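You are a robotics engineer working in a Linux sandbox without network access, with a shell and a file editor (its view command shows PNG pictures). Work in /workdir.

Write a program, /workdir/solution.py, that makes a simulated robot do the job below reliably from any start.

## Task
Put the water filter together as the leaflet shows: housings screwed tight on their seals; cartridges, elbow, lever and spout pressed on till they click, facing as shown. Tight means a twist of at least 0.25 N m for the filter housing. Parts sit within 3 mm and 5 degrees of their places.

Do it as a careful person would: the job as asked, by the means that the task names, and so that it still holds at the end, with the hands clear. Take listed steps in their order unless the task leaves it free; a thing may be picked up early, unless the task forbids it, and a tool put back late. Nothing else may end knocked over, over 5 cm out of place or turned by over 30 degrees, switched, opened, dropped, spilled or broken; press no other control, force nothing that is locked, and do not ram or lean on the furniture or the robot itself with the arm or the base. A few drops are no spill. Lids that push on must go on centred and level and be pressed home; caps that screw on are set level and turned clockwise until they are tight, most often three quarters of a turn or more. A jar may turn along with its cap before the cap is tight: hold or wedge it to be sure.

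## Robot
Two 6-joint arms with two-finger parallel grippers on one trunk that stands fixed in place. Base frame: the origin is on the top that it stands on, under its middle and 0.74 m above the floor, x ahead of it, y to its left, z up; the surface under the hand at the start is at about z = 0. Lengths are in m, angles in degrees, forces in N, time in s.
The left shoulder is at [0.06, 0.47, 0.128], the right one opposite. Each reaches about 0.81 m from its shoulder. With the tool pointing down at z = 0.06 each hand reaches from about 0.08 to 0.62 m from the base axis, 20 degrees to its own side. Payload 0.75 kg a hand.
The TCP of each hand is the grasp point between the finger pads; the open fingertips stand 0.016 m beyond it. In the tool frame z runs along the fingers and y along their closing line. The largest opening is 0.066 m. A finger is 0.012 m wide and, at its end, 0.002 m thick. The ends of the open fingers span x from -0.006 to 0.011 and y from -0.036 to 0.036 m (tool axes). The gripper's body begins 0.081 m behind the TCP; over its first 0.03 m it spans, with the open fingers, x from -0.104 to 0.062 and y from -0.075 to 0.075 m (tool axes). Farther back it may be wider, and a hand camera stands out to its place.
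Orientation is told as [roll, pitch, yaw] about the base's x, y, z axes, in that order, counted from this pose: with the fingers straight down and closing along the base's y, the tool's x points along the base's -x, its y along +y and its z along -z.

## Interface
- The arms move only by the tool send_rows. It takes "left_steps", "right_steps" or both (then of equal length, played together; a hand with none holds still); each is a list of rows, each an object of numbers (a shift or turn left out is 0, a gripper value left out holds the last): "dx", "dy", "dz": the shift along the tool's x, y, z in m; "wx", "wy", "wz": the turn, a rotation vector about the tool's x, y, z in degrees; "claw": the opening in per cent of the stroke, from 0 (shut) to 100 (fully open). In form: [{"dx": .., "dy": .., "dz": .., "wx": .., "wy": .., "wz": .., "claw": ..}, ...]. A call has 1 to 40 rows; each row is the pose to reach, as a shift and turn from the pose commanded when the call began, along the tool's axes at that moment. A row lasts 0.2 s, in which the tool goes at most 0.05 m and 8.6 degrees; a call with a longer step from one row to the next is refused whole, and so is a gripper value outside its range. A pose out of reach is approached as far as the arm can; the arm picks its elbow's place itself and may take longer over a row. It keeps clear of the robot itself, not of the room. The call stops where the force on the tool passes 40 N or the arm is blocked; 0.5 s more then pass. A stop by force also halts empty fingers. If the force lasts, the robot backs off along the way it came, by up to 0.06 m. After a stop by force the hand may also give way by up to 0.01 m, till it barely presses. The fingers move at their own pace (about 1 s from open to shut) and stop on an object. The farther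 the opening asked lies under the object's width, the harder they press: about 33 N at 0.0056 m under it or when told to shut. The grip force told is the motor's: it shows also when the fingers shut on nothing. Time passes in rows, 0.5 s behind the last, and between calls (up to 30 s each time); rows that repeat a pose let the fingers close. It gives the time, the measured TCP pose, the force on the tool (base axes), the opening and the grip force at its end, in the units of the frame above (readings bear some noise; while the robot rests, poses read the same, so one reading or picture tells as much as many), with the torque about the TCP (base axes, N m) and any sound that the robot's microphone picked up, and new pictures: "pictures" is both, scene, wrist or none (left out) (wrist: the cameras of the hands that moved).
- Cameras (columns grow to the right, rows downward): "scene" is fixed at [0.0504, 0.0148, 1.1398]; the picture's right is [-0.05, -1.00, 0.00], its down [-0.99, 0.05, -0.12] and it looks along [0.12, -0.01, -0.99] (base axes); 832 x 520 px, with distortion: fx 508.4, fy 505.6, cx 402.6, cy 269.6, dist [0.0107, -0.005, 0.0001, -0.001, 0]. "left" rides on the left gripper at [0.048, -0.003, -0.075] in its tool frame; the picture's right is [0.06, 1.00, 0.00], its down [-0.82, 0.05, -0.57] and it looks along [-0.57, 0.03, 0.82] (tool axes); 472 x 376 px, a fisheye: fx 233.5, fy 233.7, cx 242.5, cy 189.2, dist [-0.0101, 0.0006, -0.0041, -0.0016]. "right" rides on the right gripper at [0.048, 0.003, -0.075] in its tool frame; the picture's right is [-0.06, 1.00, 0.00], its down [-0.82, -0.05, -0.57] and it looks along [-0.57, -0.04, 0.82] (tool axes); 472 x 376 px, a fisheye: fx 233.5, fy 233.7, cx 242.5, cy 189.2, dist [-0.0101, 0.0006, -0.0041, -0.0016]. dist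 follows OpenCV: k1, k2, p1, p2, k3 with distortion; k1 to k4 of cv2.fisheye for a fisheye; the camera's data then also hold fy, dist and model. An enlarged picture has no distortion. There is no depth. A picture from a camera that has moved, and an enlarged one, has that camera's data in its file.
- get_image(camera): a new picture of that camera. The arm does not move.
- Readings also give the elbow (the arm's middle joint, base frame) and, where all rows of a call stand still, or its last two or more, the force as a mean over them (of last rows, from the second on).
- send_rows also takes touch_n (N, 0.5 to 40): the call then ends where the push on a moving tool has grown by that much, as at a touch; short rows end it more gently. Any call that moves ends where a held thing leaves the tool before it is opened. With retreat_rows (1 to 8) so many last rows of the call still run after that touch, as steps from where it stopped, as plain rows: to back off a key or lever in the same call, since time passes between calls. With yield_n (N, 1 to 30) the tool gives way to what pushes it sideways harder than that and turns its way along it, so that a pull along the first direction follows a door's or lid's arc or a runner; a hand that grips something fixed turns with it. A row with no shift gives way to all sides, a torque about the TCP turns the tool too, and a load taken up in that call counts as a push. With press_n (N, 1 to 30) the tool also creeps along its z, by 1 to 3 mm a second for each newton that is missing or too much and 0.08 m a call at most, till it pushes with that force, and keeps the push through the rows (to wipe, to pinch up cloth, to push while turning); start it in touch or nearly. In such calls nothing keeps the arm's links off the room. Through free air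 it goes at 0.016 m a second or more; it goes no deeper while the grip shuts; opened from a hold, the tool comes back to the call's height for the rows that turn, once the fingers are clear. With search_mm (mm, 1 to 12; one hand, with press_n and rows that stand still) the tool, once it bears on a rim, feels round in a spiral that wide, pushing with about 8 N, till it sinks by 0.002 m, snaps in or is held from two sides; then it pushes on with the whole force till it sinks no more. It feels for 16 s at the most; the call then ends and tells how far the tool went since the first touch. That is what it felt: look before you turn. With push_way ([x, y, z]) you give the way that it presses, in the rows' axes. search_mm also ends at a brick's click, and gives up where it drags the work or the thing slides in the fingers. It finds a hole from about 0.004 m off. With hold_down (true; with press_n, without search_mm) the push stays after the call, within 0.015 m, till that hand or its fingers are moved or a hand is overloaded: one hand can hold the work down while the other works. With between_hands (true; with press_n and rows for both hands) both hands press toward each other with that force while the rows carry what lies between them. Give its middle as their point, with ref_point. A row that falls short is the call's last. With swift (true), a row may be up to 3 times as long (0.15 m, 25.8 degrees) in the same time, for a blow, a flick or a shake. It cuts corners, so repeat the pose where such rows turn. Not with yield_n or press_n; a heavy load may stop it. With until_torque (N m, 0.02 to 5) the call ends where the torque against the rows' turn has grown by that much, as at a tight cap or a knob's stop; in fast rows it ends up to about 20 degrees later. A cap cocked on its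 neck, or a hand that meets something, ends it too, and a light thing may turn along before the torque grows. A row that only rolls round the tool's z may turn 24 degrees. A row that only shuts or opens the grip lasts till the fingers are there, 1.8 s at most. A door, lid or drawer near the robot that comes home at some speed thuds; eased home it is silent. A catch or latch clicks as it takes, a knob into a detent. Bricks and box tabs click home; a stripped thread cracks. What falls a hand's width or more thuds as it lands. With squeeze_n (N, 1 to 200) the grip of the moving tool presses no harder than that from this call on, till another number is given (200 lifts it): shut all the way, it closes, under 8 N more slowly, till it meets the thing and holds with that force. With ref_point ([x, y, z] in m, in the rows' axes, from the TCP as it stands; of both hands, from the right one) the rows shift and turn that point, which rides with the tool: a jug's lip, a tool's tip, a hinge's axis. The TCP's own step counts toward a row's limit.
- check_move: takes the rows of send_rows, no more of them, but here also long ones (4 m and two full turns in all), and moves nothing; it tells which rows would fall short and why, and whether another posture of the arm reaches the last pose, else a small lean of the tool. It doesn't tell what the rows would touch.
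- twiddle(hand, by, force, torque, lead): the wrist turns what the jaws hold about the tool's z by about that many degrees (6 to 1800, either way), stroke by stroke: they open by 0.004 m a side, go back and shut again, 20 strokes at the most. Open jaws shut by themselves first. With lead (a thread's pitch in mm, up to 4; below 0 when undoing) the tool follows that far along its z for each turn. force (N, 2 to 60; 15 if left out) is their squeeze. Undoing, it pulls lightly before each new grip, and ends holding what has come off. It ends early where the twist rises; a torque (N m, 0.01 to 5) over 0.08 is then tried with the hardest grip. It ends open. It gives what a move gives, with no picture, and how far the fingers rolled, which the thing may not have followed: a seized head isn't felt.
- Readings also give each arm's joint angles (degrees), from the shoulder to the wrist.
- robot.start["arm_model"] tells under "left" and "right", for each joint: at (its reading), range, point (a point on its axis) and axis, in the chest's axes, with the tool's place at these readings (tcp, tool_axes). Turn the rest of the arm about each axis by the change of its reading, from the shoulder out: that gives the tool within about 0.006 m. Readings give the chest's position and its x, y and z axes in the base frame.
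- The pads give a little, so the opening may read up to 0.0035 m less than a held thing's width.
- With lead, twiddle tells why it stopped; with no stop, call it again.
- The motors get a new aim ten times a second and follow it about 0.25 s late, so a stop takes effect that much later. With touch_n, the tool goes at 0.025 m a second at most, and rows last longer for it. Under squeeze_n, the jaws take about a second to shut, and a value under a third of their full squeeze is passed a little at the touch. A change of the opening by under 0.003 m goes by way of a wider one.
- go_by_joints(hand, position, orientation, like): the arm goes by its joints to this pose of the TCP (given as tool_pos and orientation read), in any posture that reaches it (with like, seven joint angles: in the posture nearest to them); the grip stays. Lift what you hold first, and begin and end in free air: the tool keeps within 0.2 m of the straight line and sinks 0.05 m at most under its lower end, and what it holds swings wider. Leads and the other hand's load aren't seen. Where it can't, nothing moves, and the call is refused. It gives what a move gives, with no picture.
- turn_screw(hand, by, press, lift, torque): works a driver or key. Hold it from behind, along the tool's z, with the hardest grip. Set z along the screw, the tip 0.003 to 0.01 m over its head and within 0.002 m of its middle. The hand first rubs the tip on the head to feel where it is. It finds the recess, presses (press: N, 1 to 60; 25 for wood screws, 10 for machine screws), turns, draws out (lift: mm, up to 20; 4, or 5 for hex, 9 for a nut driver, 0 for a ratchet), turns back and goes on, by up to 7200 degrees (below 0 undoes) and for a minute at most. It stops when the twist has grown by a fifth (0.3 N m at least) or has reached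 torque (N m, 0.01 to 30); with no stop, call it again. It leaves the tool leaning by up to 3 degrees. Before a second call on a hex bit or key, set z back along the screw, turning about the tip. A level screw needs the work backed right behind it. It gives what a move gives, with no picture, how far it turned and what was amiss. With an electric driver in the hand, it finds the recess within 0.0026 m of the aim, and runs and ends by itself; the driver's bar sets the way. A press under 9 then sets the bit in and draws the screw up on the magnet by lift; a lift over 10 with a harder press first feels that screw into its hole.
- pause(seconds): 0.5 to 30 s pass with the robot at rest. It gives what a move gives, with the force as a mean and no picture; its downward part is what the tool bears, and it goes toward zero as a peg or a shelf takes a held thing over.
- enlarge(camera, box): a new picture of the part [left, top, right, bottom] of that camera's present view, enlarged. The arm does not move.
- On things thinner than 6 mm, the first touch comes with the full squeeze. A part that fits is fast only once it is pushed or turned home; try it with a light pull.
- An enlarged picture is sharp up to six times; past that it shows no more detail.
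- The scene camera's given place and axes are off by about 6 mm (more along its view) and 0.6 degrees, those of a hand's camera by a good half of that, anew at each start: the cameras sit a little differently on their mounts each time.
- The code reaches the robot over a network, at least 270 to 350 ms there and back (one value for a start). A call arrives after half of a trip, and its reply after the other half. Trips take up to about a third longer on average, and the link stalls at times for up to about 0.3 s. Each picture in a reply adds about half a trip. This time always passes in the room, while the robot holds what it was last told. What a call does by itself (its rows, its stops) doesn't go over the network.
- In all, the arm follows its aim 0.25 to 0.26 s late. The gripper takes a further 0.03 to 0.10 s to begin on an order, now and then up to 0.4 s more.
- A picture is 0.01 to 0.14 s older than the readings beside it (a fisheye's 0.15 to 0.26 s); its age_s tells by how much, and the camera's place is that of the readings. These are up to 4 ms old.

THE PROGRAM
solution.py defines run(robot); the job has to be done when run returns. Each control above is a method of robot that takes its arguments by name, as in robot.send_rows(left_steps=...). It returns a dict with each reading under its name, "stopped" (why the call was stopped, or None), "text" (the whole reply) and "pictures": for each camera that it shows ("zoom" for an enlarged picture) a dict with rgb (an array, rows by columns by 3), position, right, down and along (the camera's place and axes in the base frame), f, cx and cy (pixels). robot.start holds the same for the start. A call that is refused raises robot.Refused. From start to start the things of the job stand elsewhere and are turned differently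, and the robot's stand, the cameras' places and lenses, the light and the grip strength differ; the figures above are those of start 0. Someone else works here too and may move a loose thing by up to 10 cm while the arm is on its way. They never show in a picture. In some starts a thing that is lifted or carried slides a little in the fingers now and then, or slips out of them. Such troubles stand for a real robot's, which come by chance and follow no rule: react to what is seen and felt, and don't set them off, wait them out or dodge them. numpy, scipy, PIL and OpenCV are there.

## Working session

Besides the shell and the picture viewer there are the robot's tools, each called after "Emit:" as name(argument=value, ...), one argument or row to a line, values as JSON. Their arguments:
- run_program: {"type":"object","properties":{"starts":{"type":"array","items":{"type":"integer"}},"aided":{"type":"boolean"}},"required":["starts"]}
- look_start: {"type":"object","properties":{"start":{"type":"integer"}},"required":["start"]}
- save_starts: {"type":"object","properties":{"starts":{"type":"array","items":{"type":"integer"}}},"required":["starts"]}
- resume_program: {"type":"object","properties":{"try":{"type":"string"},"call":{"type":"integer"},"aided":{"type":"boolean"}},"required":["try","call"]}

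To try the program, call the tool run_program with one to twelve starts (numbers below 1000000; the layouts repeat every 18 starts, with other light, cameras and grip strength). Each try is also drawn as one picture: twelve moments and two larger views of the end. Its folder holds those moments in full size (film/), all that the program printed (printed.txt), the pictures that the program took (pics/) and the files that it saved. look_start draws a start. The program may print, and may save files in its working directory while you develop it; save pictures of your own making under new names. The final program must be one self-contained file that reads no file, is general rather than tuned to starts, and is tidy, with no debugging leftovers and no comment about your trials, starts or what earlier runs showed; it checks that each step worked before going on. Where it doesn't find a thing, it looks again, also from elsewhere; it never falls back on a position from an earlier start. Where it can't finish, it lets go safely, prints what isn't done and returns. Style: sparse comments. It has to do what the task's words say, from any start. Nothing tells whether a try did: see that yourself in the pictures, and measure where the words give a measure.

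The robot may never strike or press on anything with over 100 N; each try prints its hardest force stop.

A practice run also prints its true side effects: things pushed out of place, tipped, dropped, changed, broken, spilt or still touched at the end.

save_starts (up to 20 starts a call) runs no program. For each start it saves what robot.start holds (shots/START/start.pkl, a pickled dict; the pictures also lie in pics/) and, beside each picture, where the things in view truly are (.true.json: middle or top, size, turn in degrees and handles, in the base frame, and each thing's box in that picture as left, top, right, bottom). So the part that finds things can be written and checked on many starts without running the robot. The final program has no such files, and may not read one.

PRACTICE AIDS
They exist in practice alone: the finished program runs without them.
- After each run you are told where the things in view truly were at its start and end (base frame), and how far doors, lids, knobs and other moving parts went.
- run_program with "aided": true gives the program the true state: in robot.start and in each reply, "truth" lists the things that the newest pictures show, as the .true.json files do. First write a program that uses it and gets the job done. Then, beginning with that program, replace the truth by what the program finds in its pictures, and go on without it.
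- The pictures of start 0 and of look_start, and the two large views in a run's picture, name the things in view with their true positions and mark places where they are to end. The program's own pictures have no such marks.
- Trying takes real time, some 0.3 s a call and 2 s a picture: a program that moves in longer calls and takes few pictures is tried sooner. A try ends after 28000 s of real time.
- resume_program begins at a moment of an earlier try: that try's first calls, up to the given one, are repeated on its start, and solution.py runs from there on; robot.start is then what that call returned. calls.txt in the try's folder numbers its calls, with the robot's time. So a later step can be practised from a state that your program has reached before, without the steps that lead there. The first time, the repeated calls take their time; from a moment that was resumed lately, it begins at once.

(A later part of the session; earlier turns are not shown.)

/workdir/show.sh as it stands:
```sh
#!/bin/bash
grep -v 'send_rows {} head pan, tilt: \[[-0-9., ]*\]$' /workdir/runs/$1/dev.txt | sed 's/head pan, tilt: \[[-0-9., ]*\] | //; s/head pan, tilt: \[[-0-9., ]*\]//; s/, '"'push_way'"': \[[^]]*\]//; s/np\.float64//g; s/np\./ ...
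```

```bash
cd /workdir && cat src/arm.py src/world.py
```

```text
# ---- Moving an arm

class Trouble(Exception):
    """A step did not go as it should."""


def hand_balls(width):
    """Spheres (x, y, z, radius) that hold the gripper, in the tool's frame."""
    balls = [(x, y, -97, 24) for x in (-11, 11) for y in (-63, -32, 0, 32, 63)] + [(54, 0, -82, 24)]
    balls += [(0, 0, z, 38) for z in (-130, -165, -200)] + [(x, 0, -134, 38) for x in (-50, -82)]
    for s in (-1, 1):
        balls += [(x, s * (500 * width + 16), z, 15) for x in (-11, 4, 20) for z in (-46, -66)]
        for z in (14.5, 11, 6, 0, -8, -18, -29):
            t = (16 - z) / 46
            r = max(1.5, 0.6 + 8.4 * t)
            balls += [(x, s * (500 * width + 0.7 + 10.5 * t), z, r)
                      for x in np.linspace(-2 - 13.7 * t + 0.7 * r, 8.4 + 9.8 * t - 0.7 * r, 3)]
    return np.array(balls) / 1000


def skin_balls(model, T):
    """Small spheres all over a model."""
    p = np.vstack([s.a + t * (s.b - s.a) for s in model.solids for t in np.linspace(0, 1, 12)])
    p = p[np.unique(np.floor(p / (0.25 * model.radius)), axis=0, return_index=True)[1]]
    return np.c_[apply(T, p), np.full(len(p), 0.002)]


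ARM_BALLS = {1: np.array([(0.2 * z, 0, z, 0.05) for z in (0.18, 0.24, 0.3)]),
             2: np.array([(0, 0, z, 0.038) for z in np.arange(0.05, 0.27, 0.045)])}


def clearance(side, q, balls, scene, cap=0.03):
    """The least distance, up to cap, from the arm at each posture to the scene."""
    frames, parts = chain(side, q.reshape(-1, 6)), {**ARM_BALLS, 5: balls}
    centres = np.concatenate([b[:, :3] @ np.swapaxes(frames[k][:, :3, :3], 1, 2) + frames[k][:, None, :3, 3]
                              for k, b in parts.items()], 1)
    radii = np.tile(np.concatenate([b[:, 3] for b in parts.values()]), len(centres))
    free = distances(centres.reshape(-1, 3), scene, radii + cap) - radii
    return free.reshape(centres.shape[:2]).min(1).reshape(q.shape[:-1])


def between(a, b):
    return np.linspace(a, b, int(np.abs((b - a) * [1, 1, 1, 0.4, 0.5, 0.3]).sum() / 0.035) + 2)


def route(side, start, goal, balls, scene):
    """Joint angles along a short way with room to spare, found on a lazily checked roadmap."""
    rng, ends = np.random.default_rng(0), tool_at(side, np.array([start, goal]))
    least = np.minimum(clearance(side, np.array([start, goal]), balls, scene) - 0.003, 0.006)
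    for count in (30, 160):
        mixed = start + rng.uniform(0, 1, (count, 1)) * (goal - start)
        T = pose(p=rng.uniform([-0.15, -0.12, 0], [0.08, 0.12, 0.22], (count, 3))) @ tool_at(side, mixed)
        lifts = [posture_near(side, pose(p=h * (Z + inward * unit(SHOULDER[side] - E[:3, 3]))) @ E, q)
                 for q, E in zip((start, goal), ends) for h in (0.04, 0.09, 0.16) for inward in (0, 0.7)]
        tucked = mixed[::3] * [1, 0, 0, 1, 1, 1] + rng.uniform([0, -0.7, 1, 0, 0, 0], [0, 0, 1.6, 0, 0, 0], mixed[::3].shape)
        nodes = np.vstack([lifts, posture_near(side, T, mixed), tucked])
        nodes = nodes[np.isfinite(strain(nodes))]
        nodes = np.vstack([start, goal, nodes[clearance(side, nodes, balls, scene) > 0.015]])
        cost = np.linalg.norm((nodes[:, None] - nodes) * [1, 1, 1, 0.5, 0.6, 0.4], axis=2) + 0.08
        checked = np.zeros(cost.shape, bool)
        for _ in range(4 * count):
            total, before = dijkstra(cost, indices=1, return_predecessors=True)
            if total[0] > 100:
                break
            order = [0]
            while order[-1] != 1:
                order.append(before[order[-1]])
            legs = list(zip(order, order[1:]))
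            if all(checked[leg] for leg in legs):
                return np.vstack([between(nodes[i], nodes[j]) for i, j in legs])
            for i, j in legs:
                if not checked[i, j]:
                    way = between(nodes[i], nodes[j])
                    free = clearance(side, way, balls, scene)
                    need = min(least[0] if 0 in (i, j) else 1, least[1] if 1 in (i, j) else 1, 0.006)
                    beyond = np.isinf(strain(way))
                    blocked = free.min() < need or beyond.any() and not beyond[[0, -1]].any()
                    cost[i, j] = cost[j, i] = cost[i, j] + 0.5 * np.sum(ramp(free, 0.03, 0) ** 2) + 1000 * blocked
                    checked[i, j] = checked[j, i] = True
    raise Trouble('the %s arm has no free way' % side)


STIFFNESS = np.array([165, 230, 300, 59, 130, 17])


class Arm:
    """Moves one arm in true coordinates, allowing for its joints' zeros, sag and friction."""

    def __init__(self, world, side):
        self.world, self.side = world, side
        self.held = self.grip = self.row = None
        self.aim, self.loaded = self.reading.q, False

    @property
    def reading(self):
        return self.world.readings[self.side]

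    @property
    def q(self):
        return self.reading.q + self.world.calibration.zeros(self.side)

    @property
    def T(self):
        return tool_at(self.side, self.q)

    @property
    def rubbing(self):
        """Where each joint stands within its dead band, from -1 to 1."""
        sag, friction = self.sag_and_friction(self.q)
        return np.clip((self.aim - self.reading.q - sag) / friction, -1, 1)

    @property
    def pinch(self):
        """The pinched point in the held part's frame."""
        return GRASPS[self.held.kind].point[self.row]

    def balls(self):
        hand = hand_balls(self.reading.width)
        return np.vstack([hand, skin_balls(self.held.model, self.grip)]) if self.held else hand

    def body(self):
        frames = chain(self.side, self.q)
        return [(hand_model(round(self.reading.width, 4)), frames[5]), (FOREARM, frames[2]), (UPPER_ARM, frames[1])]

    def sag_and_friction(self, q):
        reach = np.linalg.norm((chain(self.side, q)[4][..., :3, 3] - SHOULDER[self.side])[..., :2], axis=-1)[..., None]
        return (np.radians([0.02, 0.05, -0.3, 0, 0, 0] + reach * [0, -2.9, 0, 0, 0, 0]),
                np.radians([0.12, 0.52, 0.3, 0.06, 0.17, 0.2] + reach * [0, 1.1, 0, 0, 0, 0]))

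    def send(self, rows, **options):
        reply = self.world.call('send_rows', **{self.side + '_steps': rows}, **options)
        if reply['stopped']:
            self.aim, self.loaded = self.reading.q, False
        for arm in self.world.arms.values():
            gone = arm is self and 'left the tool' in str(reply['stopped'])
            if arm.held and (gone or arm.reading.width < GRASPS[arm.held.kind].width[arm.row] - 0.007):
                thing, arm.held = arm.held, None
                if thing.seat is None:
                    self.world.things.remove(thing)
                self.world.spot = arm.T[:3, 3]
                raise Trouble('the %s slipped out of the fingers' % thing.kind)
        if reply['stopped'] and not ('until_torque' in options and 'torque' in reply['stopped']):
            raise Trouble('the %s arm was %s' % (self.side, reply['stopped']))
        return reply

    def give(self, q, force):
        """How far the joints yield when the tool presses down with a force."""
        return -force * jacobian(self.side, q, tool_at(self.side, q)[:3, 3])[2] / STIFFNESS if force else np.zeros(6)

    def follow(self, path, speed=1.0, push=0.0, **options):
        """Moves through joint angles, pressing down with a force."""
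        if np.isnan(path).any():
            raise Trouble('out of the %s arm\'s reach' % self.side)
        sag, friction = self.sag_and_friction(np.vstack([self.q, path]))
        if not self.loaded:
            slack = friction[0] + np.radians(0.3)
            self.aim = self.reading.q + np.clip(self.aim - self.reading.q, sag[0] - slack, sag[0] + slack)
        rubbing, aims = self.rubbing, [self.aim]
        for q, step, droop, drag in zip(path, np.diff(np.vstack([self.q, path]), axis=0), sag[1:], friction[1:]):
            give = self.give(q, push)
            rubbing = np.where(np.abs(step) > 3e-4, np.sign(step), rubbing)
            rubbing = np.where((np.abs(give) > 0.05 * drag) & (np.abs(step) < 0.004), np.sign(give), rubbing)
            aims.append(q - self.world.calibration.zeros(self.side) + droop + drag * rubbing + give)
        self.loaded = push > 0
        return self.drive(np.vstack([between(a, b) for a, b in zip(aims, aims[1:])]), speed, **options)

    def drive(self, aims, speed, **options):
        T = tool_at(self.side, aims)
        D = inv(T[:-1]) @ T[1:]
        effort = np.max([np.linalg.norm(D[:, :3, 3], axis=1) / 0.035, np.linalg.norm(rotvec(D[:, :3, :3]), axis=1) / 0.125,
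                         np.abs(np.diff(aims, axis=0)).max(1) / 0.16], 0) / speed
        done = np.r_[0, np.cumsum(effort + 1e-9)]
        parts = np.linspace(0, done[-1], int(done[-1] / 36) + 2)
        for begin, end in zip(parts, parts[1:]):
            count = int(end - begin + min(3, 2 + end - begin))
            pace = np.minimum(3, np.minimum(np.arange(count) + 1, count - np.arange(count)))
            at = begin + (end - begin) * np.r_[0, np.cumsum(pace), pace.sum()] / pace.sum()
            q = np.stack([np.interp(at, done, joint) for joint in aims.T], 1)
            T, self.aim = tool_at(self.side, q), q[-1]
            rows = [dict(zip(('dx', 'dy', 'dz', 'wx', 'wy', 'wz'), np.r_[D[:3, 3], np.degrees(rotvec(D[:3, :3]))].tolist()))
                    for D in inv(T[0]) @ T[1:]]
            reply = self.send(rows, **options)
            if reply['stopped']:
                break
        return reply

    def slide(self, T, speed=0.5, push=0.0):
        self.follow(straight(self.side, self.q, T)[1:], speed, push)

    def swing(self, start, pivot, angles, sink=0.0, **options):
        """Turns a tool pose about an upright axis from one angle to another, going down by sink for each degree."""
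        path = [self.q]
        for a in np.linspace(*angles, int(abs(angles[1] - angles[0]) / 4) + 2)[1:]:
            path.append(posture_near(self.side, nudged(start, np.r_[0, 0, a * sink, 0, 0, np.radians(a)], pivot), path[-1]))
        return self.follow(np.array(path[1:]), **options)

    def travel(self, q):
        self.follow(route(self.side, self.q, q, self.balls(), self.world.obstacles(self)), 0.7 if self.held else 1.0)

    def trim(self, T, about=None, within=0.0009, tries=4):
        """Corrects the last millimetres with the joints that follow best; tells what is left."""
        about = T[:3, 3] if about is None else about
        weight = np.array([1, 1, 0.5, 0.04, 0.04, 0.04])
        for left in range(tries, -1, -1):
            miss = weight * gap(self.T, T, about)
            if np.linalg.norm(miss) < within or not left:
                return np.linalg.norm(miss)
            J = weight[:, None] * jacobian(self.side, self.q, about)
            step = -np.linalg.solve(J.T @ J + 1e-5 * np.eye(6), J.T @ miss)
            stiff = np.where(step * self.rubbing < 0, [0.02, 0.25, 0.06, 0.01, 0.015, 0.005], 0.005)
            step = -np.linalg.solve(J.T @ J + np.diag(stiff ** 2), J.T @ miss)
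            sag, friction = self.sag_and_friction(self.q)
            step += friction * (np.sign(step) - self.rubbing) * ramp(np.abs(step), 0.2 * friction, 0.6 * friction)
            self.drive(np.array([self.aim, self.aim + 0.85 * step]), 0.5)

    def claw(self, width):
        self.send([{'claw': float(np.clip(100 * width / STROKE, 0, 100))}])


# ---- The world as the robot knows it

PARKED = {'left': np.radians([-12, -42, 100, 0, 75, 0]), 'right': np.radians([12, -42, 100, 0, 75, 0])}
CLUTTER = 0.175
HAND_CAMERA = np.array([0.048, 0, -0.075])


class Thing:
    """Something on the table. A part on the filter's base has a seat: its pose in the base's frame."""

    def __init__(self, kind, T):
        self.kind, self.model, self.T, self.seat = kind, MODELS[kind], T, None
        self.doubt, self.unsure = spread(0.003, 3), False

    @property
    def middle(self):
        return apply(self.T, self.model.middle)

    @property
    def corners(self):
        return apply(self.T, self.model.corners)

    def refine(self, view, others, scatter, starts=5):
        """Fits the thing in a view, whose own error is scatter, and takes over a good fit."""
        S, rng = self.doubt + scatter, np.random.default_rng(0)
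        fit = Fit([view], self.model, self.T, S, others)
        for _ in range(starts - 1):
            if fit.score < 0.85 and fit.count:
                start = nudged(self.T, 1.3 * np.linalg.cholesky(S) @ rng.normal(size=6), self.middle)
                fit = max(fit, Fit([view], self.model, self.T, S, others, start), key=lambda f: f.score - f.surprise / 200)
        fit.good = fit.score > 0.45 and fit.count > 20 and fit.surprise < 30
        if fit.good:
            K = self.doubt @ np.linalg.inv(S)
            self.T, self.doubt = nudged(self.T, K @ fit.miss, self.middle), self.doubt - K @ (S - fit.doubt) @ K.T
        return fit


class World:
    def __init__(self, robot):
        self.robot, self.calibration = robot, Calibration()
        self.readings = {side: Reading(side, robot.start) for side in SHOULDER}
        self.arms = {side: Arm(self, side) for side in SHOULDER}
        self.things, self.gains, self.sounds, self.rng = [], {}, [], np.random.default_rng(0)
        self.spoilt = {(side, kind): np.zeros(len(GRASPS[kind].G)) for side in SHOULDER for kind in GRASPS}
        self.spot, self.walls, self.refuted, self.begun = 0.3 * X, (0.6, 0.58), [], False
        self.enclose(CLUTTER)

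    def enclose(self, clutter):
        """Builds table and walls; things that are not yet found may stand up to the height clutter."""
        back, left = 1000 * np.array(self.walls)
        self.room = Model(block([-600, -1200, -300], [1200, 1200, 0]), block([60, -1200, -300], [1200, 1200, 1000 * clutter]),
                          block([back, -1200, 0], [1300, 1200, 1200]), block([-600, left, 0], [1200, 1300, 1200]))

    def call(self, name, **arguments):
        try:
            reply = getattr(self.robot, name)(**arguments)
        except self.robot.Refused as refusal:
            raise Trouble('a call was refused: %s' % refusal)
        for side in SHOULDER:
            if side + '_tool_pos' in reply:
                self.readings[side] = Reading(side, reply)
        self.sounds += re.findall('snap|click|pop|crack|thud', str(reply.get('heard', '')))
        return reply

    def other(self, arm):
        return next(other for other in self.arms.values() if other is not arm)

    def all(self, kind):
        return [thing for thing in self.things if thing.kind == kind]

    def scenery(self, *without):
        base = self.calibration.base()
        for thing in self.things:
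            if thing.kind == 'base' or thing.seat is not None:
                thing.T = base if thing.seat is None else base @ thing.seat
        for arm in self.arms.values():
            if arm.held:
                arm.held.T = arm.T @ arm.grip
        return [(thing.model, thing.T) for thing in self.things if thing not in without]

    def fixed(self, *without):
        return [(self.room, pose()), (ROBOT_STAND, pose()), *self.scenery(*without)]

    def obstacles(self, arm, *without):
        return self.fixed(arm.held, *without) + self.other(arm).body()

    def parked(self, arm):
        return np.abs(arm.q - PARKED[arm.side]).max() < 0.15

    def park(self, arm):
        if not self.parked(arm):
            arm.travel(PARKED[arm.side])

    def view(self, picture, side, scale=1.0):
        view = View(picture, self.gains[side], self.readings[side], scale)
        view.T = self.calibration.camera(view)
        view.blockers = [piece for arm in self.arms.values() for piece in arm.body()]
        return view

    def look(self, side):
        picture, = self.call('get_image', camera=side)['pictures'].values()
        self.gains[side] = balance(picture['rgb'], self.gains.get(side))
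        return self.view(picture, side)

    def zoom(self, view, points, margin=12):
        """An enlarged picture of some points, no finer than the models are."""
        uv, size = view.project(points), np.array(view.rgb.shape[1::-1])
        lo, hi = np.clip(uv.min(0) - margin, 0, size - 40), np.clip(uv.max(0) + margin, 40, size)
        short = np.maximum(0, size / 6 - (hi - lo)) / 2
        box = np.r_[np.maximum(lo - short, 0), np.minimum(hi + short, size)].astype(int).tolist()
        picture = self.call('enlarge', camera=view.side, box=box)['pictures']['zoom']
        pixel = np.linalg.norm(np.mean(points, 0) - view.T[:3, 3]) / picture['f']
        return self.view(picture, view.side, min(1.0, pixel / 0.0002))

    def vantage(self, arm, points, distance, lean, without=(), dislike=None):
        """A posture from which a hand's camera sees most of the points, with room around the arm; None if there is none."""
        count, uniform = 2000, self.rng.uniform
        R = rz(uniform(0, 360, count)) @ ry(uniform(*lean, count)) @ DOWN @ rz(uniform(0, 360, count)) @ ry(16)
        eyes = np.mean(points, 0) - uniform(*distance, (count, 1)) * (R @ ry(-16) @ Z)
        tools = pose(R, eyes - R @ HAND_CAMERA)
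        q = postures(arm.side, tools)[0]
        cost = strain(q) + 9 * (q[:, 4] < 0.25) + 0.25 * np.linalg.norm((q - arm.q) * [1, 1, 1, 0.7, 0.7, 0.5], axis=1)
        cost += dislike(q, eyes) if dislike else 0
        order = np.argsort(np.nan_to_num(cost, nan=np.inf))[:600]
        order = order[cost[order] < 9]
        if len(order):
            order = order[clearance(arm.side, q[order], arm.balls(), self.obstacles(arm), 0.04) > 0.035][:60]
        scene = self.scenery(*without) + self.other(arm).body() + [(ROBOT_STAND, pose())]
        for k in order:
            depth = cast([*scene, (arm.body()[0][0], tools[k])], eyes[k], unit(points - eyes[k]))[0]
            cost[k] += 4 * np.mean(depth < np.linalg.norm(points - eyes[k], axis=1) - 0.004)
        return q[order[np.argmin(cost[order])]] if len(order) else None

    def go_to_see(self, arm, *what, **how):
        q = self.vantage(arm, *what, **how)
        if q is None:
            raise Trouble('the %s hand has no place to look from' % arm.side)
        arm.travel(q)

    def sight_base(self, views):
        base, = self.all('base')
        return self.calibration.learn(views, self.calibration.base, base.model, spread(0.0005, 0.2), self.scenery(base))

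    def sight_fingers(self, view):
        blockers, view.blockers = view.blockers, []
        fit = self.calibration.learn([view], lambda x: self.calibration.tool(view.reading, x),
                                     hand_model(round(view.reading.width, 4)), spread(0.0007, 0.2))
        view.blockers = blockers
        return fit

    def calibrate(self, arm):
        """Learns an arm's errors from steep, near looks at the base from different sides."""
        been = []

        def dislike(q, eyes):
            folded = np.linalg.norm(chain(arm.side, q)[4][:, :2, 3] - SHOULDER[arm.side][:2], axis=1) < 0.2
            return 9 * folded + sum(2 * ramp(np.linalg.norm(q - old, axis=1), 2, 0) for old in been)

        for _ in range(8):
            self.go_to_see(arm, apply(self.calibration.base(), BASE_MARKS), (0.26, 0.36), (0, 40), dislike=dislike)
            view = self.look(arm.side)
            fit = self.sight_base([view])
            if fit.good:
                been.append(arm.q)
                fingers = len(been) in (1, 3) and self.sight_fingers(view)
                note('cal', arm.side, round(fit.score, 2), fit.count, fingers and fingers.good, dg(self.calibration.zeros(arm.side)))  #dev
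            if len(been) == 4:
                return
        raise Trouble('the %s hand\'s camera does not find the base' % arm.side)
```

Emit:
run_program(
  starts=[55,65,54,57,67,68,69,70,63,71,9,17],
  aided=true,
)

```text
start 55: the program ran to its end; ended at 1505 s after 700 calls; force stops 0; side effects: none; picture: runs/023_start55/film.png
truly, at the start (base frame, m): water filter foot middle [0.358, 0.08, 0.03], turned -48.0 degrees; filter seal middle [0.27, 0.48, 0.015], turned 90.0 degrees; filter seal middle [0.27, 0.37, 0.015], turned 90.0 degrees; inlet elbow middle [0.485, 0.381, 0.011], turned 57.0 degrees; flow lever middle [0.155, 0.003, 0.012], turned 38.0 degrees; sediment cartridge middle [0.447, 0.507, 0.054], turned 125.0 degrees; carbon cartridge middle [0.593, 0.416, 0.05], turned -178.0 degrees; filter housing middle [0.226, -0.28, 0.076], turned 136.0 degrees; filter housing middle [0.259, -0.185, 0.076], turned -86.0 degrees; filter spout middle [0.378, -0.217, 0.088], turned -94.0 degrees; grey housing tray middle [0.313, -0.213, 0.01], turned -94.0 degrees; filter leaflet middle [0.618, 0.064, 0.133], turned -91.0 degrees; grey cartridge tray middle [0.345, 0.425, 0.01], turned -90.0 degrees
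truly, at the end (base frame, m): water filter foot middle [0.356, 0.081, 0.03], turned -48.0 degrees; filter seal middle [0.412, 0.065, 0.034], turned 25.0 degrees; filter seal middle [0.345, 0.139, 0.034], turned 65.0 degrees; inlet elbow middle [0.267, 0.11, 0.055], turned -49.0 degrees; flow lever middle [0.358, -0.013, 0.052], turned -48.0 degrees; sediment cartridge middle [0.345, 0.139, 0.099], turned 73.0 degrees; carbon cartridge middle [0.412, 0.064, 0.098], turned 137.0 degrees; filter housing middle [0.412, 0.064, 0.108], turned 81.0 degrees; filter housing middle [0.345, 0.139, 0.108], turned -112.0 degrees; filter spout middle [0.3, 0.032, 0.117], turned -49.0 degrees; grey cartridge tray middle [0.344, 0.425, 0.01], turned -90.0 degrees
elbow: the elbow is not where it was

start 65: the program ran to its end; ended at 1500 s after 760 calls; force stops 0; side effects: none; picture: runs/023_start65/film.png
truly, at the start (base frame, m): water filter foot middle [0.387, 0.112, 0.03], turned 175.0 degrees; filter seal middle [0.266, 0.428, 0.015], turned 90.0 degrees; filter seal middle [0.265, 0.318, 0.015], turned 90.0 degrees; inlet elbow middle [0.347, 0.311, 0.012], turned -33.0 degrees; flow lever middle [0.117, -0.065, 0.012], turned -94.0 degrees; sediment cartridge middle [0.628, 0.366, 0.05], turned 39.0 degrees; carbon cartridge middle [0.191, 0.045, 0.05], turned -92.0 degrees; filter housing middle [0.221, -0.204, 0.076], turned 178.0 degrees; filter housing middle [0.244, -0.33, 0.076], turned -129.0 degrees; filter spout middle [0.373, -0.291, 0.088], turned -100.0 degrees; grey housing tray middle [0.309, -0.28, 0.01], turned -100.0 degrees; grey cartridge tray middle [0.34, 0.372, 0.01], turned -90.0 degrees; filter leaflet middle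 [0.625, 0.06, 0.133], turned -90.0 degrees
truly, at the end (base frame, m): water filter foot middle [0.387, 0.112, 0.03], turned 175.0 degrees; filter seal middle [0.335, 0.087, 0.034], turned 39.0 degrees; filter seal middle [0.435, 0.077, 0.034], turned 98.0 degrees; inlet elbow middle [0.472, 0.151, 0.055], turned 175.0 degrees; flow lever middle [0.321, 0.18, 0.052], turned 175.0 degrees; sediment cartridge middle [0.434, 0.078, 0.098], turned 5.0 degrees; carbon cartridge middle [0.334, 0.086, 0.099], turned -66.0 degrees; filter housing middle [0.434, 0.077, 0.108], turned -147.0 degrees; filter housing middle [0.335, 0.087, 0.108], turned -70.0 degrees; filter spout middle [0.402, 0.184, 0.117], turned 158.0 degrees; grey cartridge tray middle [0.34, 0.372, 0.01], turned -90.0 degrees; grey housing tray middle [0.308, -0.28, 0.01], turned -100.0 degrees

start 54: the program ran to its end; ended at 1563 s after 756 calls; force stops 0; side effects: none; picture: runs/023_start54/film.png
truly, at the start (base frame, m): water filter foot middle [0.301, 0.024, 0.03], turned 94.0 degrees; filter seal middle [0.262, 0.412, 0.015], turned 92.0 degrees; filter seal middle [0.267, 0.302, 0.015], turned 92.0 degrees; inlet elbow middle [0.322, 0.174, 0.008], turned -122.0 degrees; flow lever middle [0.161, -0.282, 0.013], turned 96.0 degrees; sediment cartridge middle [0.447, 0.073, 0.05], turned -136.0 degrees; carbon cartridge middle [0.39, 0.468, 0.054], turned -57.0 degrees; filter housing middle [0.233, -0.2, 0.076], turned 58.0 degrees; filter housing middle [0.555, -0.262, 0.072], turned 119.0 degrees; filter spout middle [0.38, -0.274, 0.088], turned -99.0 degrees; grey cartridge tray middle [0.339, 0.36, 0.01], turned -88.0 degrees; grey housing tray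 middle [0.316, -0.263, 0.01], turned -99.0 degrees; filter leaflet middle [0.625, 0.06, 0.133], turned -90.0 degrees
truly, at the end (base frame, m): water filter foot middle [0.291, 0.008, 0.03], turned 100.0 degrees; filter seal middle [0.252, 0.052, 0.034], turned 58.0 degrees; filter seal middle [0.27, -0.047, 0.034], turned 72.0 degrees; inlet elbow middle [0.351, -0.063, 0.055], turned 100.0 degrees; flow lever middle [0.338, 0.09, 0.052], turned 100.0 degrees; sediment cartridge middle [0.27, -0.047, 0.099], turned -153.0 degrees; carbon cartridge middle [0.252, 0.052, 0.099], turned -109.0 degrees; filter housing middle [0.252, 0.052, 0.108], turned 61.0 degrees; filter housing middle [0.27, -0.047, 0.108], turned 164.0 degrees; filter spout middle [0.364, 0.022, 0.117], turned 100.0 degrees; grey cartridge tray middle [0.339, 0.36, 0.01], turned -88.0 degrees; grey housing tray middle [0.316, -0.264, 0.01], turned -99.0 degrees
first housing: the housing slipped out of the fingers
first housing: the base is not where it was
first housing: the base is not where it was

start 57: the program ran to its end; ended at 1311 s after 667 calls; force stops 0; side effects: none; picture: runs/023_start57/film.png
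truly, at the start (base frame, m): water filter foot middle [0.336, -0.035, 0.03], turned -92.0 degrees; filter seal middle [0.282, 0.335, 0.015], turned 90.0 degrees; filter seal middle [0.282, 0.225, 0.015], turned 90.0 degrees; inlet elbow middle [0.478, 0.006, 0.008], turned -83.0 degrees; flow lever middle [0.18, -0.128, 0.012], turned 95.0 degrees; sediment cartridge middle [0.423, 0.373, 0.054], turned -43.0 degrees; carbon cartridge middle [0.038, 0.233, 0.05], turned 116.0 degrees; filter housing middle [0.467, -0.165, 0.072], turned 13.0 degrees; filter housing middle [0.265, -0.31, 0.076], turned 12.0 degrees; filter spout middle [0.409, -0.385, 0.088], turned -81.0 degrees; grey cartridge tray middle [0.357, 0.28, 0.01], turned -90.0 degrees; grey housing tray middle [0.345, -0.395, 0.01], turned -81.0 degrees; filter leaflet middle [0.625, -0.04, 0.133], turned -90.0 degrees
truly, at the end (base frame, m): water filter foot middle [0.34, -0.036, 0.03], turned -94.0 degrees; filter seal middle [0.366, -0.088, 0.034], turned 37.0 degrees; filter seal middle [0.373, 0.012, 0.034], turned 101.0 degrees; inlet elbow middle [0.298, 0.047, 0.055], turned -92.0 degrees; flow lever middle [0.274, -0.104, 0.052], turned -94.0 degrees; sediment cartridge middle [0.372, 0.012, 0.098], turned -89.0 degrees; carbon cartridge middle [0.367, -0.088, 0.099], turned -171.0 degrees; filter housing middle [0.373, 0.011, 0.108], turned 16.0 degrees; filter housing middle [0.366, -0.088, 0.108], turned 11.0 degrees; filter spout middle [0.265, -0.032, 0.117], turned -94.0 degrees; grey housing tray middle [0.345, -0.395, 0.01], turned -81.0 degrees; grey cartridge tray middle [0.357, 0.28, 0.01], turned -90.0 degrees

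start 67: the program ran to its end; ended at 3004 s after 1141 calls; force stops 0; side effects: none; picture: runs/023_start67/film.png
truly, at the start (base frame, m): water filter foot middle [0.335, 0.051, 0.03], turned -95.0 degrees; filter seal middle [0.27, 0.43, 0.015], turned 90.0 degrees; filter seal middle [0.27, 0.32, 0.015], turned 90.0 degrees; inlet elbow middle [0.482, 0.138, 0.008], turned -154.0 degrees; flow lever middle [0.206, 0.039, 0.012], turned 61.0 degrees; sediment cartridge middle [0.59, 0.338, 0.05], turned 112.0 degrees; carbon cartridge middle [0.319, 0.57, 0.05], turned -108.0 degrees; filter housing middle [0.329, -0.352, 0.076], turned -153.0 degrees; filter housing middle [0.156, -0.113, 0.072], turned 64.0 degrees; filter spout middle [0.421, -0.255, 0.088], turned -93.0 degrees; grey housing tray middle [0.357, -0.252, 0.01], turned -93.0 degrees; grey cartridge tray middle [0.345, 0.375, 0.01], turned -90.0 degrees
truly, at the end (base frame, m): water filter foot middle [0.337, 0.05, 0.03], turned -96.0 degrees; inlet elbow middle [0.299, 0.135, 0.055], turned -95.0 degrees; flow lever middle [0.268, -0.016, 0.052], turned -96.0 degrees; sediment cartridge middle [0.372, 0.096, 0.098], turned 73.0 degrees; carbon cartridge middle [0.361, -0.003, 0.098], turned 158.0 degrees; filter housing middle [0.361, -0.003, 0.108], turned -126.0 degrees; filter housing middle [0.372, 0.096, 0.108], turned 89.0 degrees; filter spout middle [0.311, -0.073, 0.025], turned 74.0 degrees; grey housing tray middle [0.355, -0.253, 0.01], turned -94.0 degrees; grey cartridge tray middle [0.344, 0.375, 0.01], turned -90.0 degrees
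spout: the spout slipped out of the fingers
spout: no spout can be brought to its place
spout: no spout can be brought to its place
spout: no spout can be brought to its place
spout: no spout can be brought to its place
ne 1395, in photograph
    wide = world.look(arm.side)
  File "solution.py", line 1001, in look
    picture, = self.call('get_image', camera=side)['pictures'].values()
               ~~~~~~~~~^^^^^^^^^^^^^^^^^^^^^^^^^^
  File "solution.py", line 956, in call
    reply = getattr(self.robot, name)(**arguments)
  File "solution.py", line 1979, in call
    if self.t > LIMIT: raise RuntimeError('dev time limit')
                       ^^^^^^^^^^^^^^^^^^^^^^^^^^^^^^^^^^^^
RuntimeError: dev time limit

start 68: the program ran to its end; ended at 1315 s after 633 calls; force stops 0; side effects: none; picture: runs/023_start68/film.png
truly, at the start (base frame, m): water filter foot middle [0.228, 0.029, 0.03], turned -75.0 degrees; filter seal middle [0.289, 0.412, 0.015], turned 94.0 degrees; filter seal middle [0.297, 0.303, 0.015], turned 94.0 degrees; inlet elbow middle [0.469, 0.103, 0.008], turned 166.0 degrees; flow lever middle [0.188, -0.304, 0.012], turned -2.0 degrees; sediment cartridge middle [0.418, 0.376, 0.054], turned 26.0 degrees; carbon cartridge middle [0.425, 0.026, 0.05], turned 14.0 degrees; filter housing middle [0.151, -0.186, 0.072], turned -15.0 degrees; filter housing middle [0.425, -0.104, 0.072], turned -83.0 degrees; filter spout middle [0.421, -0.318, 0.088], turned -88.0 degrees; grey cartridge tray middle [0.368, 0.363, 0.01], turned -86.0 degrees; grey housing tray middle [0.357, -0.32, 0.01], turned -88.0 degrees; filter leaflet middle [0.625, 0.01, 0.133], turned -90.0 degrees
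truly, at the end (base frame, m): water filter foot middle [0.232, 0.023, 0.03], turned -80.0 degrees; filter seal middle [0.271, -0.021, 0.034], turned 29.0 degrees; filter seal middle [0.252, 0.077, 0.034], turned 61.0 degrees; inlet elbow middle [0.172, 0.095, 0.055], turned -80.0 degrees; flow lever middle [0.184, -0.058, 0.052], turned -81.0 degrees; sediment cartridge middle [0.253, 0.078, 0.099], turned -30.0 degrees; carbon cartridge middle [0.271, -0.021, 0.098], turned -13.0 degrees; filter housing middle [0.271, -0.021, 0.108], turned -60.0 degrees; filter housing middle [0.253, 0.078, 0.108], turned -72.0 degrees; filter spout middle [0.159, 0.011, 0.117], turned -82.0 degrees; grey cartridge tray middle [0.368, 0.363, 0.01], turned -86.0 degrees; grey housing tray middle [0.356, -0.32, 0.01], turned -88.0 degrees
second housing: the base is not where it was

start 69: the program ran to its end; ended at 1353 s after 640 calls; force stops 0; side effects: none; picture: runs/023_start69/film.png
truly, at the start (base frame, m): water filter foot middle [0.284, 0.088, 0.03], turned 180.0 degrees; filter seal middle [0.255, 0.524, 0.015], turned 91.0 degrees; filter seal middle [0.256, 0.414, 0.015], turned 91.0 degrees; inlet elbow middle [0.476, 0.165, 0.008], turned 34.0 degrees; flow lever middle [0.469, -0.016, 0.012], turned -161.0 degrees; sediment cartridge middle [0.358, 0.508, 0.054], turned -89.0 degrees; carbon cartridge middle [0.427, 0.251, 0.05], turned 180.0 degrees; filter housing middle [0.166, -0.155, 0.072], turned 20.0 degrees; filter housing middle [0.541, -0.217, 0.072], turned 96.0 degrees; filter spout middle [0.382, -0.262, 0.088], turned -100.0 degrees; grey housing tray middle [0.318, -0.251, 0.01], turned -100.0 degrees; grey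 cartridge tray middle [0.331, 0.47, 0.01], turned -89.0 degrees; filter leaflet middle [0.625, 0.11, 0.133], turned -90.0 degrees
truly, at the end (base frame, m): water filter foot middle [0.284, 0.088, 0.03], turned 180.0 degrees; filter seal middle [0.234, 0.058, 0.034], turned 15.0 degrees; filter seal middle [0.334, 0.058, 0.034], turned 45.0 degrees; inlet elbow middle [0.366, 0.134, 0.055], turned 180.0 degrees; flow lever middle [0.213, 0.15, 0.052], turned 180.0 degrees; sediment cartridge middle [0.334, 0.057, 0.098], turned -160.0 degrees; carbon cartridge middle [0.234, 0.058, 0.099], turned 154.0 degrees; filter housing middle [0.334, 0.057, 0.108], turned 24.0 degrees; filter housing middle [0.234, 0.058, 0.108], turned 134.0 degrees; filter spout middle [0.285, 0.162, 0.117], turned 180.0 degrees; grey cartridge tray middle [0.331, 0.47, 0.01], turned -89.0 degrees; grey housing tray middle [0.319, -0.251, 0.01], turned -100.0 degrees

start 70: the program ran to its end; ended at 1494 s after 731 calls; force stops 0; side effects: none; picture: runs/023_start70/film.png
truly, at the start (base frame, m): water filter foot middle [0.202, 0.022, 0.03], turned 38.0 degrees; filter seal middle [0.193, 0.395, 0.015], turned 94.0 degrees; filter seal middle [0.199, 0.286, 0.015], turned 94.0 degrees; inlet elbow middle [0.495, 0.314, 0.008], turned 32.0 degrees; flow lever middle [0.23, -0.21, 0.016], turned -165.0 degrees; sediment cartridge middle [0.425, 0.108, 0.05], turned -179.0 degrees; carbon cartridge middle [0.381, -0.03, 0.05], turned 38.0 degrees; filter housing middle [0.082, -0.23, 0.072], turned 51.0 degrees; filter housing middle [0.249, -0.378, 0.076], turned -18.0 degrees; filter spout middle [0.36, -0.305, 0.088], turned -90.0 degrees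; grey housing tray middle [0.295, -0.305, 0.01], turned -90.0 degrees; filter leaflet middle [0.575, 0.01, 0.133], turned -90.0 degrees; grey cartridge tray middle [0.271, 0.345, 0.01], turned -86.0 degrees
truly, at the end (base frame, m): water filter foot middle [0.201, 0.023, 0.03], turned 38.0 degrees; filter seal middle [0.222, 0.078, 0.034], turned 56.0 degrees; filter seal middle [0.143, 0.016, 0.034], turned 69.0 degrees; inlet elbow middle [0.167, -0.064, 0.055], turned 40.0 degrees; flow lever middle [0.296, 0.019, 0.052], turned 39.0 degrees; sediment cartridge middle [0.144, 0.016, 0.098], turned 150.0 degrees; carbon cartridge middle [0.222, 0.078, 0.099], turned 64.0 degrees; filter housing middle [0.144, 0.016, 0.108], turned 22.0 degrees; filter housing middle [0.222, 0.078, 0.108], turned 69.0 degrees; filter spout middle [0.247, -0.036, 0.117], turned 37.0 degrees; grey cartridge tray middle [0.271, 0.345, 0.01], turned -86.0 degrees; grey housing tray middle [0.294, -0.305, 0.01], turned -90.0 degrees
spout: the spout faces the wrong way

start 63: the program ran to its end; ended at 1424 s after 674 calls; force stops 0; side effects: none; picture: runs/023_start63/film.png
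truly, at the start (base frame, m): water filter foot middle [0.244, 0.02, 0.03], turned 110.0 degrees; filter seal middle [0.194, 0.366, 0.015], turned 96.0 degrees; filter seal middle [0.206, 0.257, 0.015], turned 96.0 degrees; inlet elbow middle [0.279, 0.199, 0.016], turned 60.0 degrees; flow lever middle [0.332, -0.212, 0.016], turned -25.0 degrees; sediment cartridge middle [0.37, 0.426, 0.054], turned 176.0 degrees; carbon cartridge middle [0.274, 0.378, 0.054], turned -177.0 degrees; filter housing middle [0.52, -0.268, 0.072], turned 177.0 degrees; filter housing middle [0.301, -0.406, 0.076], turned 45.0 degrees; filter spout middle [0.333, -0.309, 0.088], turned -91.0 degrees; grey housing tray middle [0.268, -0.308, 0.01], turned -91.0 degrees; filter leaflet middle [0.558, 0.011, 0.133], turned -94.0 degrees; grey cartridge tray middle [0.275, 0.319, 0.01], turned -84.0 degrees
truly, at the end (base frame, m): water filter foot middle [0.243, 0.02, 0.03], turned 109.0 degrees; filter seal middle [0.199, 0.057, 0.034], turned 75.0 degrees; filter seal middle [0.231, -0.038, 0.034], turned 75.0 degrees; inlet elbow middle [0.314, -0.042, 0.055], turned 108.0 degrees; flow lever middle [0.279, 0.107, 0.052], turned 108.0 degrees; sediment cartridge middle [0.23, -0.037, 0.099], turned 108.0 degrees; carbon cartridge middle [0.199, 0.057, 0.099], turned 139.0 degrees; filter housing middle [0.231, -0.037, 0.108], turned -172.0 degrees; filter housing middle [0.199, 0.057, 0.108], turned 69.0 degrees; filter spout middle [0.314, 0.044, 0.117], turned 109.0 degrees; grey cartridge tray middle [0.274, 0.32, 0.01], turned -84.0 degrees; grey housing tray middle [0.267, -0.309, 0.01], turned -91.0 degrees
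spout: out of the right arm's reach

start 71: the program ran to its end; ended at 1281 s after 649 calls; force stops 0; side effects: none; picture: runs/023_start71/film.png
truly, at the start (base frame, m): water filter foot middle [0.199, -0.02, 0.03], turned -64.0 degrees; filter seal middle [0.22, 0.33, 0.015], turned 90.0 degrees; filter seal middle [0.22, 0.22, 0.015], turned 90.0 degrees; inlet elbow middle [0.148, 0.291, 0.012], turned -75.0 degrees; flow lever middle [0.403, -0.147, 0.012], turned -180.0 degrees; sediment cartridge middle [0.344, 0.448, 0.05], turned -140.0 degrees; carbon cartridge middle [0.418, -0.076, 0.05], turned -8.0 degrees; filter housing middle [0.405, 0.027, 0.072], turned 157.0 degrees; filter housing middle [0.231, -0.267, 0.076], turned -153.0 degrees; filter spout middle [0.35, -0.393, 0.088], turned -105.0 degrees; filter leaflet middle [0.565, -0.031, 0.133], turned -90.0 degrees; grey housing tray middle [0.287, -0.376, 0.01], turned -105.0 degrees; grey cartridge tray middle [0.295, 0.275, 0.01], turned -90.0 degrees
truly, at the end (base frame, m): water filter foot middle [0.201, -0.018, 0.03], turned -63.0 degrees; filter seal middle [0.251, -0.05, 0.034], turned 75.0 degrees; filter seal middle [0.206, 0.04, 0.034], turned 71.0 degrees; inlet elbow middle [0.122, 0.033, 0.055], turned -63.0 degrees; flow lever middle [0.179, -0.11, 0.052], turned -63.0 degrees; sediment cartridge middle [0.206, 0.04, 0.099], turned 156.0 degrees; carbon cartridge middle [0.251, -0.049, 0.098], turned 13.0 degrees; filter housing middle [0.205, 0.04, 0.108], turned 117.0 degrees; filter housing middle [0.251, -0.049, 0.108], turned -135.0 degrees; filter spout middle [0.135, -0.052, 0.117], turned -63.0 degrees; grey housing tray middle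 [0.287, -0.376, 0.01], turned -105.0 degrees; grey cartridge tray middle [0.294, 0.276, 0.01], turned -90.0 degrees

start 9: the program ran to its end; ended at 1367 s after 652 calls; force stops 0; side effects: none; picture: runs/023_start9/film.png
truly, at the start (base frame, m): water filter foot middle [0.244, 0.02, 0.03], turned 110.0 degrees; filter seal middle [0.194, 0.366, 0.015], turned 96.0 degrees; filter seal middle [0.206, 0.257, 0.015], turned 96.0 degrees; inlet elbow middle [0.279, 0.199, 0.016], turned 60.0 degrees; flow lever middle [0.332, -0.212, 0.016], turned -25.0 degrees; sediment cartridge middle [0.37, 0.426, 0.054], turned 176.0 degrees; carbon cartridge middle [0.274, 0.378, 0.054], turned -177.0 degrees; filter housing middle [0.52, -0.268, 0.072], turned 177.0 degrees; filter housing middle [0.301, -0.406, 0.076], turned 45.0 degrees; filter spout middle [0.333, -0.309, 0.088], turned -91.0 degrees; filter leaflet middle [0.558, 0.011, 0.133], turned -94.0 degrees; grey cartridge tray middle [0.275, 0.319, 0.01], turned -84.0 degrees; grey housing tray middle [0.268, -0.308, 0.01], turned -91.0 degrees
truly, at the end (base frame, m): water filter foot middle [0.242, 0.021, 0.03], turned 109.0 degrees; filter seal middle [0.197, 0.059, 0.034], turned 70.0 degrees; filter seal middle [0.229, -0.037, 0.034], turned 72.0 degrees; inlet elbow middle [0.312, -0.041, 0.055], turned 108.0 degrees; flow lever middle [0.277, 0.109, 0.052], turned 108.0 degrees; sediment cartridge middle [0.229, -0.036, 0.099], turned 119.0 degrees; carbon cartridge middle [0.196, 0.06, 0.099], turned 139.0 degrees; filter housing middle [0.229, -0.036, 0.108], turned -157.0 degrees; filter housing middle [0.197, 0.059, 0.108], turned 72.0 degrees; filter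 spout middle [0.313, 0.045, 0.117], turned 108.0 degrees; grey cartridge tray middle [0.274, 0.32, 0.01], turned -84.0 degrees; grey housing tray middle [0.268, -0.308, 0.01], turned -91.0 degrees

start 17: the program ran to its end; ended at 1309 s after 656 calls; force stops 1, the hardest at 42 N; side effects: none; picture: runs/023_start17/film.png
truly, at the start (base frame, m): water filter foot middle [0.199, -0.02, 0.03], turned -64.0 degrees; filter seal middle [0.22, 0.33, 0.015], turned 90.0 degrees; filter seal middle [0.22, 0.22, 0.015], turned 90.0 degrees; inlet elbow middle [0.148, 0.291, 0.012], turned -75.0 degrees; flow lever middle [0.403, -0.147, 0.012], turned -180.0 degrees; sediment cartridge middle [0.344, 0.448, 0.05], turned -140.0 degrees; carbon cartridge middle [0.418, -0.076, 0.05], turned -8.0 degrees; filter housing middle [0.405, 0.027, 0.072], turned 157.0 degrees; filter housing middle [0.231, -0.267, 0.076], turned -153.0 degrees; filter spout middle [0.35, -0.393, 0.088], turned -105.0 degrees; filter leaflet middle [0.565, -0.031, 0.133], turned -90.0 degrees; grey housing tray middle [0.288, -0.376, 0.01], turned -105.0 degrees; grey cartridge tray middle [0.295, 0.275, 0.01], turned -90.0 degrees
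truly, at the end (base frame, m): water filter foot middle [0.203, -0.023, 0.03], turned -67.0 degrees; filter seal middle [0.251, -0.057, 0.034], turned 70.0 degrees; filter seal middle [0.212, 0.034, 0.034], turned 73.0 degrees; inlet elbow middle [0.129, 0.033, 0.055], turned -67.0 degrees; flow lever middle [0.175, -0.113, 0.052], turned -67.0 degrees; sediment cartridge middle [0.212, 0.035, 0.098], turned 148.0 degrees; carbon cartridge middle [0.25, -0.057, 0.098], turned 7.0 degrees; filter housing middle [0.212, 0.035, 0.108], turned 123.0 degrees; filter housing middle [0.251, -0.057, 0.108], turned -158.0 degrees; filter spout middle [0.135, -0.052, 0.117], turned -67.0 degrees; grey housing tray middle [0.286, -0.377, 0.01], turned -105.0 degrees; grey cartridge tray middle [0.295, 0.275, 0.01], turned -90.0 degrees
elbow: the left arm was stopped in row 6 (left hand): the force on the tool passed its limit at 42 N (the readings are from after the stop); the commanded pose is now the measured one
```

```bash
cd /workdir && ./show.sh 023_start65 | sed -n '/DONE second housing/,$p' | cut -c1-260
```

```text
[646 1261s] DONE second housing
[646 1261s] PLAN spout right False 7.06 row 340 lean 60 32 yaw -23
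[650 1276s]   sight spout 0.82 402 [2.3,0.8,0.3] [0.9,-0.0,1.1] est-true [2.9,2.3,-1.1] yaw -98.7/-100 tilt 2.3/2
[654 1281s]   sight spout 0.8 305 [-0.2,-0.6,-0.2] [-0.3,0.2,-0.6] est-true [2.7,1.7,-1.2] yaw -99.3/-100 tilt 2.0/2
[656 1286s]   width 8.8
[674 1326s]   rank spout ['1.00/0.72'] (True,'est-true [-2.0,4.2,-3.5] yaw 111.7/-164 tilt 90.1/93')
[674 1326s]   rank spout ['0.79/0.73','0.94/0.72','0.70/0.62','0.68/0.31','0.67/0.15'] (True,'est-true [-1.7,4.6,-3.9] yaw 108.0/-164 tilt 90.0/93')
[674 1326s]   inspect spout True est-true [-1.7,4.6,-3.9] yaw 108.0/-164 tilt 90.0/93
[674 1326s] PLAN spout left True 6.88 row 351 lean 1 90 yaw -90
[679 1345s]   sight spout 0.6 340 [-3.1,-0.3,1.3] [1.0,-5.5,-2.0] est-true [-4.8,4.4,-2.7] yaw -179.3/-164 tilt 95.4/93
[684 1351s]   sight spout 0.51 297 [-0.2,-0.1,-1.7] [-0.9,1.1,0.5] est-true [-5.0,4.3,-4.2] yaw 171.0/-164 tilt 94.2/93
[690 1362s]   width 8.6
[698 1383s]   base 0.85/5 anchor 0.96/167 [0.3,-0.3,1.6] [0.2,0.0,0.3]
[698 1383s]   measure 7 ['0.67/263','0.59/105'] -1 1 [1.0,3.2,-0.8] [0.1,-0.8,-0.8] est-true [-3.3,2.5,2.2] yaw 84.1/83 tilt 1.0/1
[703 1389s]   base 0.68/27 anchor 0.96/168 [0.2,-0.3,1.4] [0.2,0.0,0.3]
[703 1389s]   measure 7 ['0.74/266','0.56/115'] -1 1 [1.1,1.8,-0.7] [0.4,-0.3,-0.3] est-true [-3.7,3.9,1.4] yaw 84.2/83 tilt 0.8/1
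[705 1397s]   hover [-0.3,-0.0,21.3] [0.2,-0.1,-0.2]
[706 1400s]   lowered 0 [1.3,-1.2,16.1] [-0.8,-0.5,0.3] F [-1,1,9] T [0.22,0.08,0.09] []
[707 1402s]   lowered 1 [1.7,-1.8,16.2] [-1.1,-0.3,0.4] F [-8,2,14] T [-0.3,0.01,0.01] []
[712 1404s]   base 0.69/35 anchor 0.94/171 [0.3,-0.2,1.4] [0.2,0.1,0.3]
[712 1404s]   measure 7 ['0.64/265','0.51/116'] -1 1 [0.6,1.4,-0.2] [0.2,-0.1,-0.2] est-true [-3.1,5.2,0.4] yaw 84.4/83 tilt 0.6/2
[713 1411s]   hover [0.6,-0.4,19.9] [0.2,0.1,0.0]
[714 1413s]   lowered 0 [1.1,-0.6,15.7] [-0.8,-0.2,0.0] F [-4,1,10] T [0.23,0.11,0.06] []
[715 1415s]   lowered 1 [1.5,-2.1,15.8] [-1.0,-0.3,0.2] F [-3,3,13] T [-0.23,0.13,-0.26] []
[720 1417s]   base 0.65/37 anchor 0.95/173 [0.1,-0.2,1.2] [0.2,0.1,0.3]
[720 1417s]   measure 7 ['0.54/114','0.62/257'] 1 1 [-0.7,-2.0,-0.6] [-0.7,0.2,-0.1] est-true [-3.4,4.1,0.1] yaw 84.7/84 tilt 0.6/1
[722 1426s]   hover [2.4,-0.2,20.7] [0.1,-0.0,-0.0]
[723 1429s]   lowered 0 [3.7,-1.1,15.3] [-1.0,-0.2,0.2] F [-6,2,12] T [0.25,0.12,0.07] []
[724 1431s]   lowered 1 [3.9,-1.8,15.0] [-1.1,-0.3,0.2] F [-6,2,14] T [-0.2,0.06,0.06] []
[729 1433s]   base 0.71/34 anchor 0.95/168 [0.4,-0.4,1.4] [0.2,0.0,0.3]
[729 1433s]   measure 7 ['0.73/261','0.51/117'] -1 1 [0.1,1.3,0.5] [0.9,-0.2,-0.2] est-true [-2.8,3.8,0.4] yaw 84.5/84 tilt 1.4/1
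[730 1440s]   hover [-1.9,0.9,20.7] [0.0,-0.4,-0.2]
[731 1442s]   lowered 0 [-0.1,1.3,7.7] [0.1,-0.3,0.2] F [-8,2,3] T [-0.18,-0.05,0.0] []
[737 1446s]   base 0.62/107 anchor 0.92/182 [0.6,-0.3,0.3] [0.4,-0.1,0.1]
[737 1446s]   check spout ['0.62/124','0.74/274'] 1.8 tilt 2.0 yaw -91.4 TRUE mid [-31.1,-45.9,117.0] yaw -92 tilt 2
[737 1446s] STROKE left 16 91 1.7
[742 1462s]   sight spout 0.71 402 [-1.1,-0.4,0.8] [0.1,1.7,-0.8] est-true [-5.0,2.4,-0.6] yaw 82.6/83 tilt 3.7/2
[747 1468s]   sight spout 0.74 362 [0.2,1.2,-0.2] [1.0,0.7,1.1] est-true [-4.8,3.6,-0.8] yaw 83.7/83 tilt 4.6/2
[750 1474s]   width 8.8
[752 1485s] send_rows {} heard: snap
[752 1485s]   press 2 [-2.8,-2.2,2.0] [-0.3,0.1,-0.0] F [-12,12,2] T [-0.19,0.12,0.07] ['snap']
[756 1489s]   base 0.87/317 anchor 0.87/317 [0.2,0.3,-0.0] [-0.0,-0.0,-0.2]
[756 1489s]   check spout ['0.67/377'] 2.5 tilt 2.2 yaw 3.4 TRUE mid [-8.7,-73.0,117.0] yaw -17 tilt 0
[756 1489s] DONE spout
[760 1500s] END cpu 113.064066724
```

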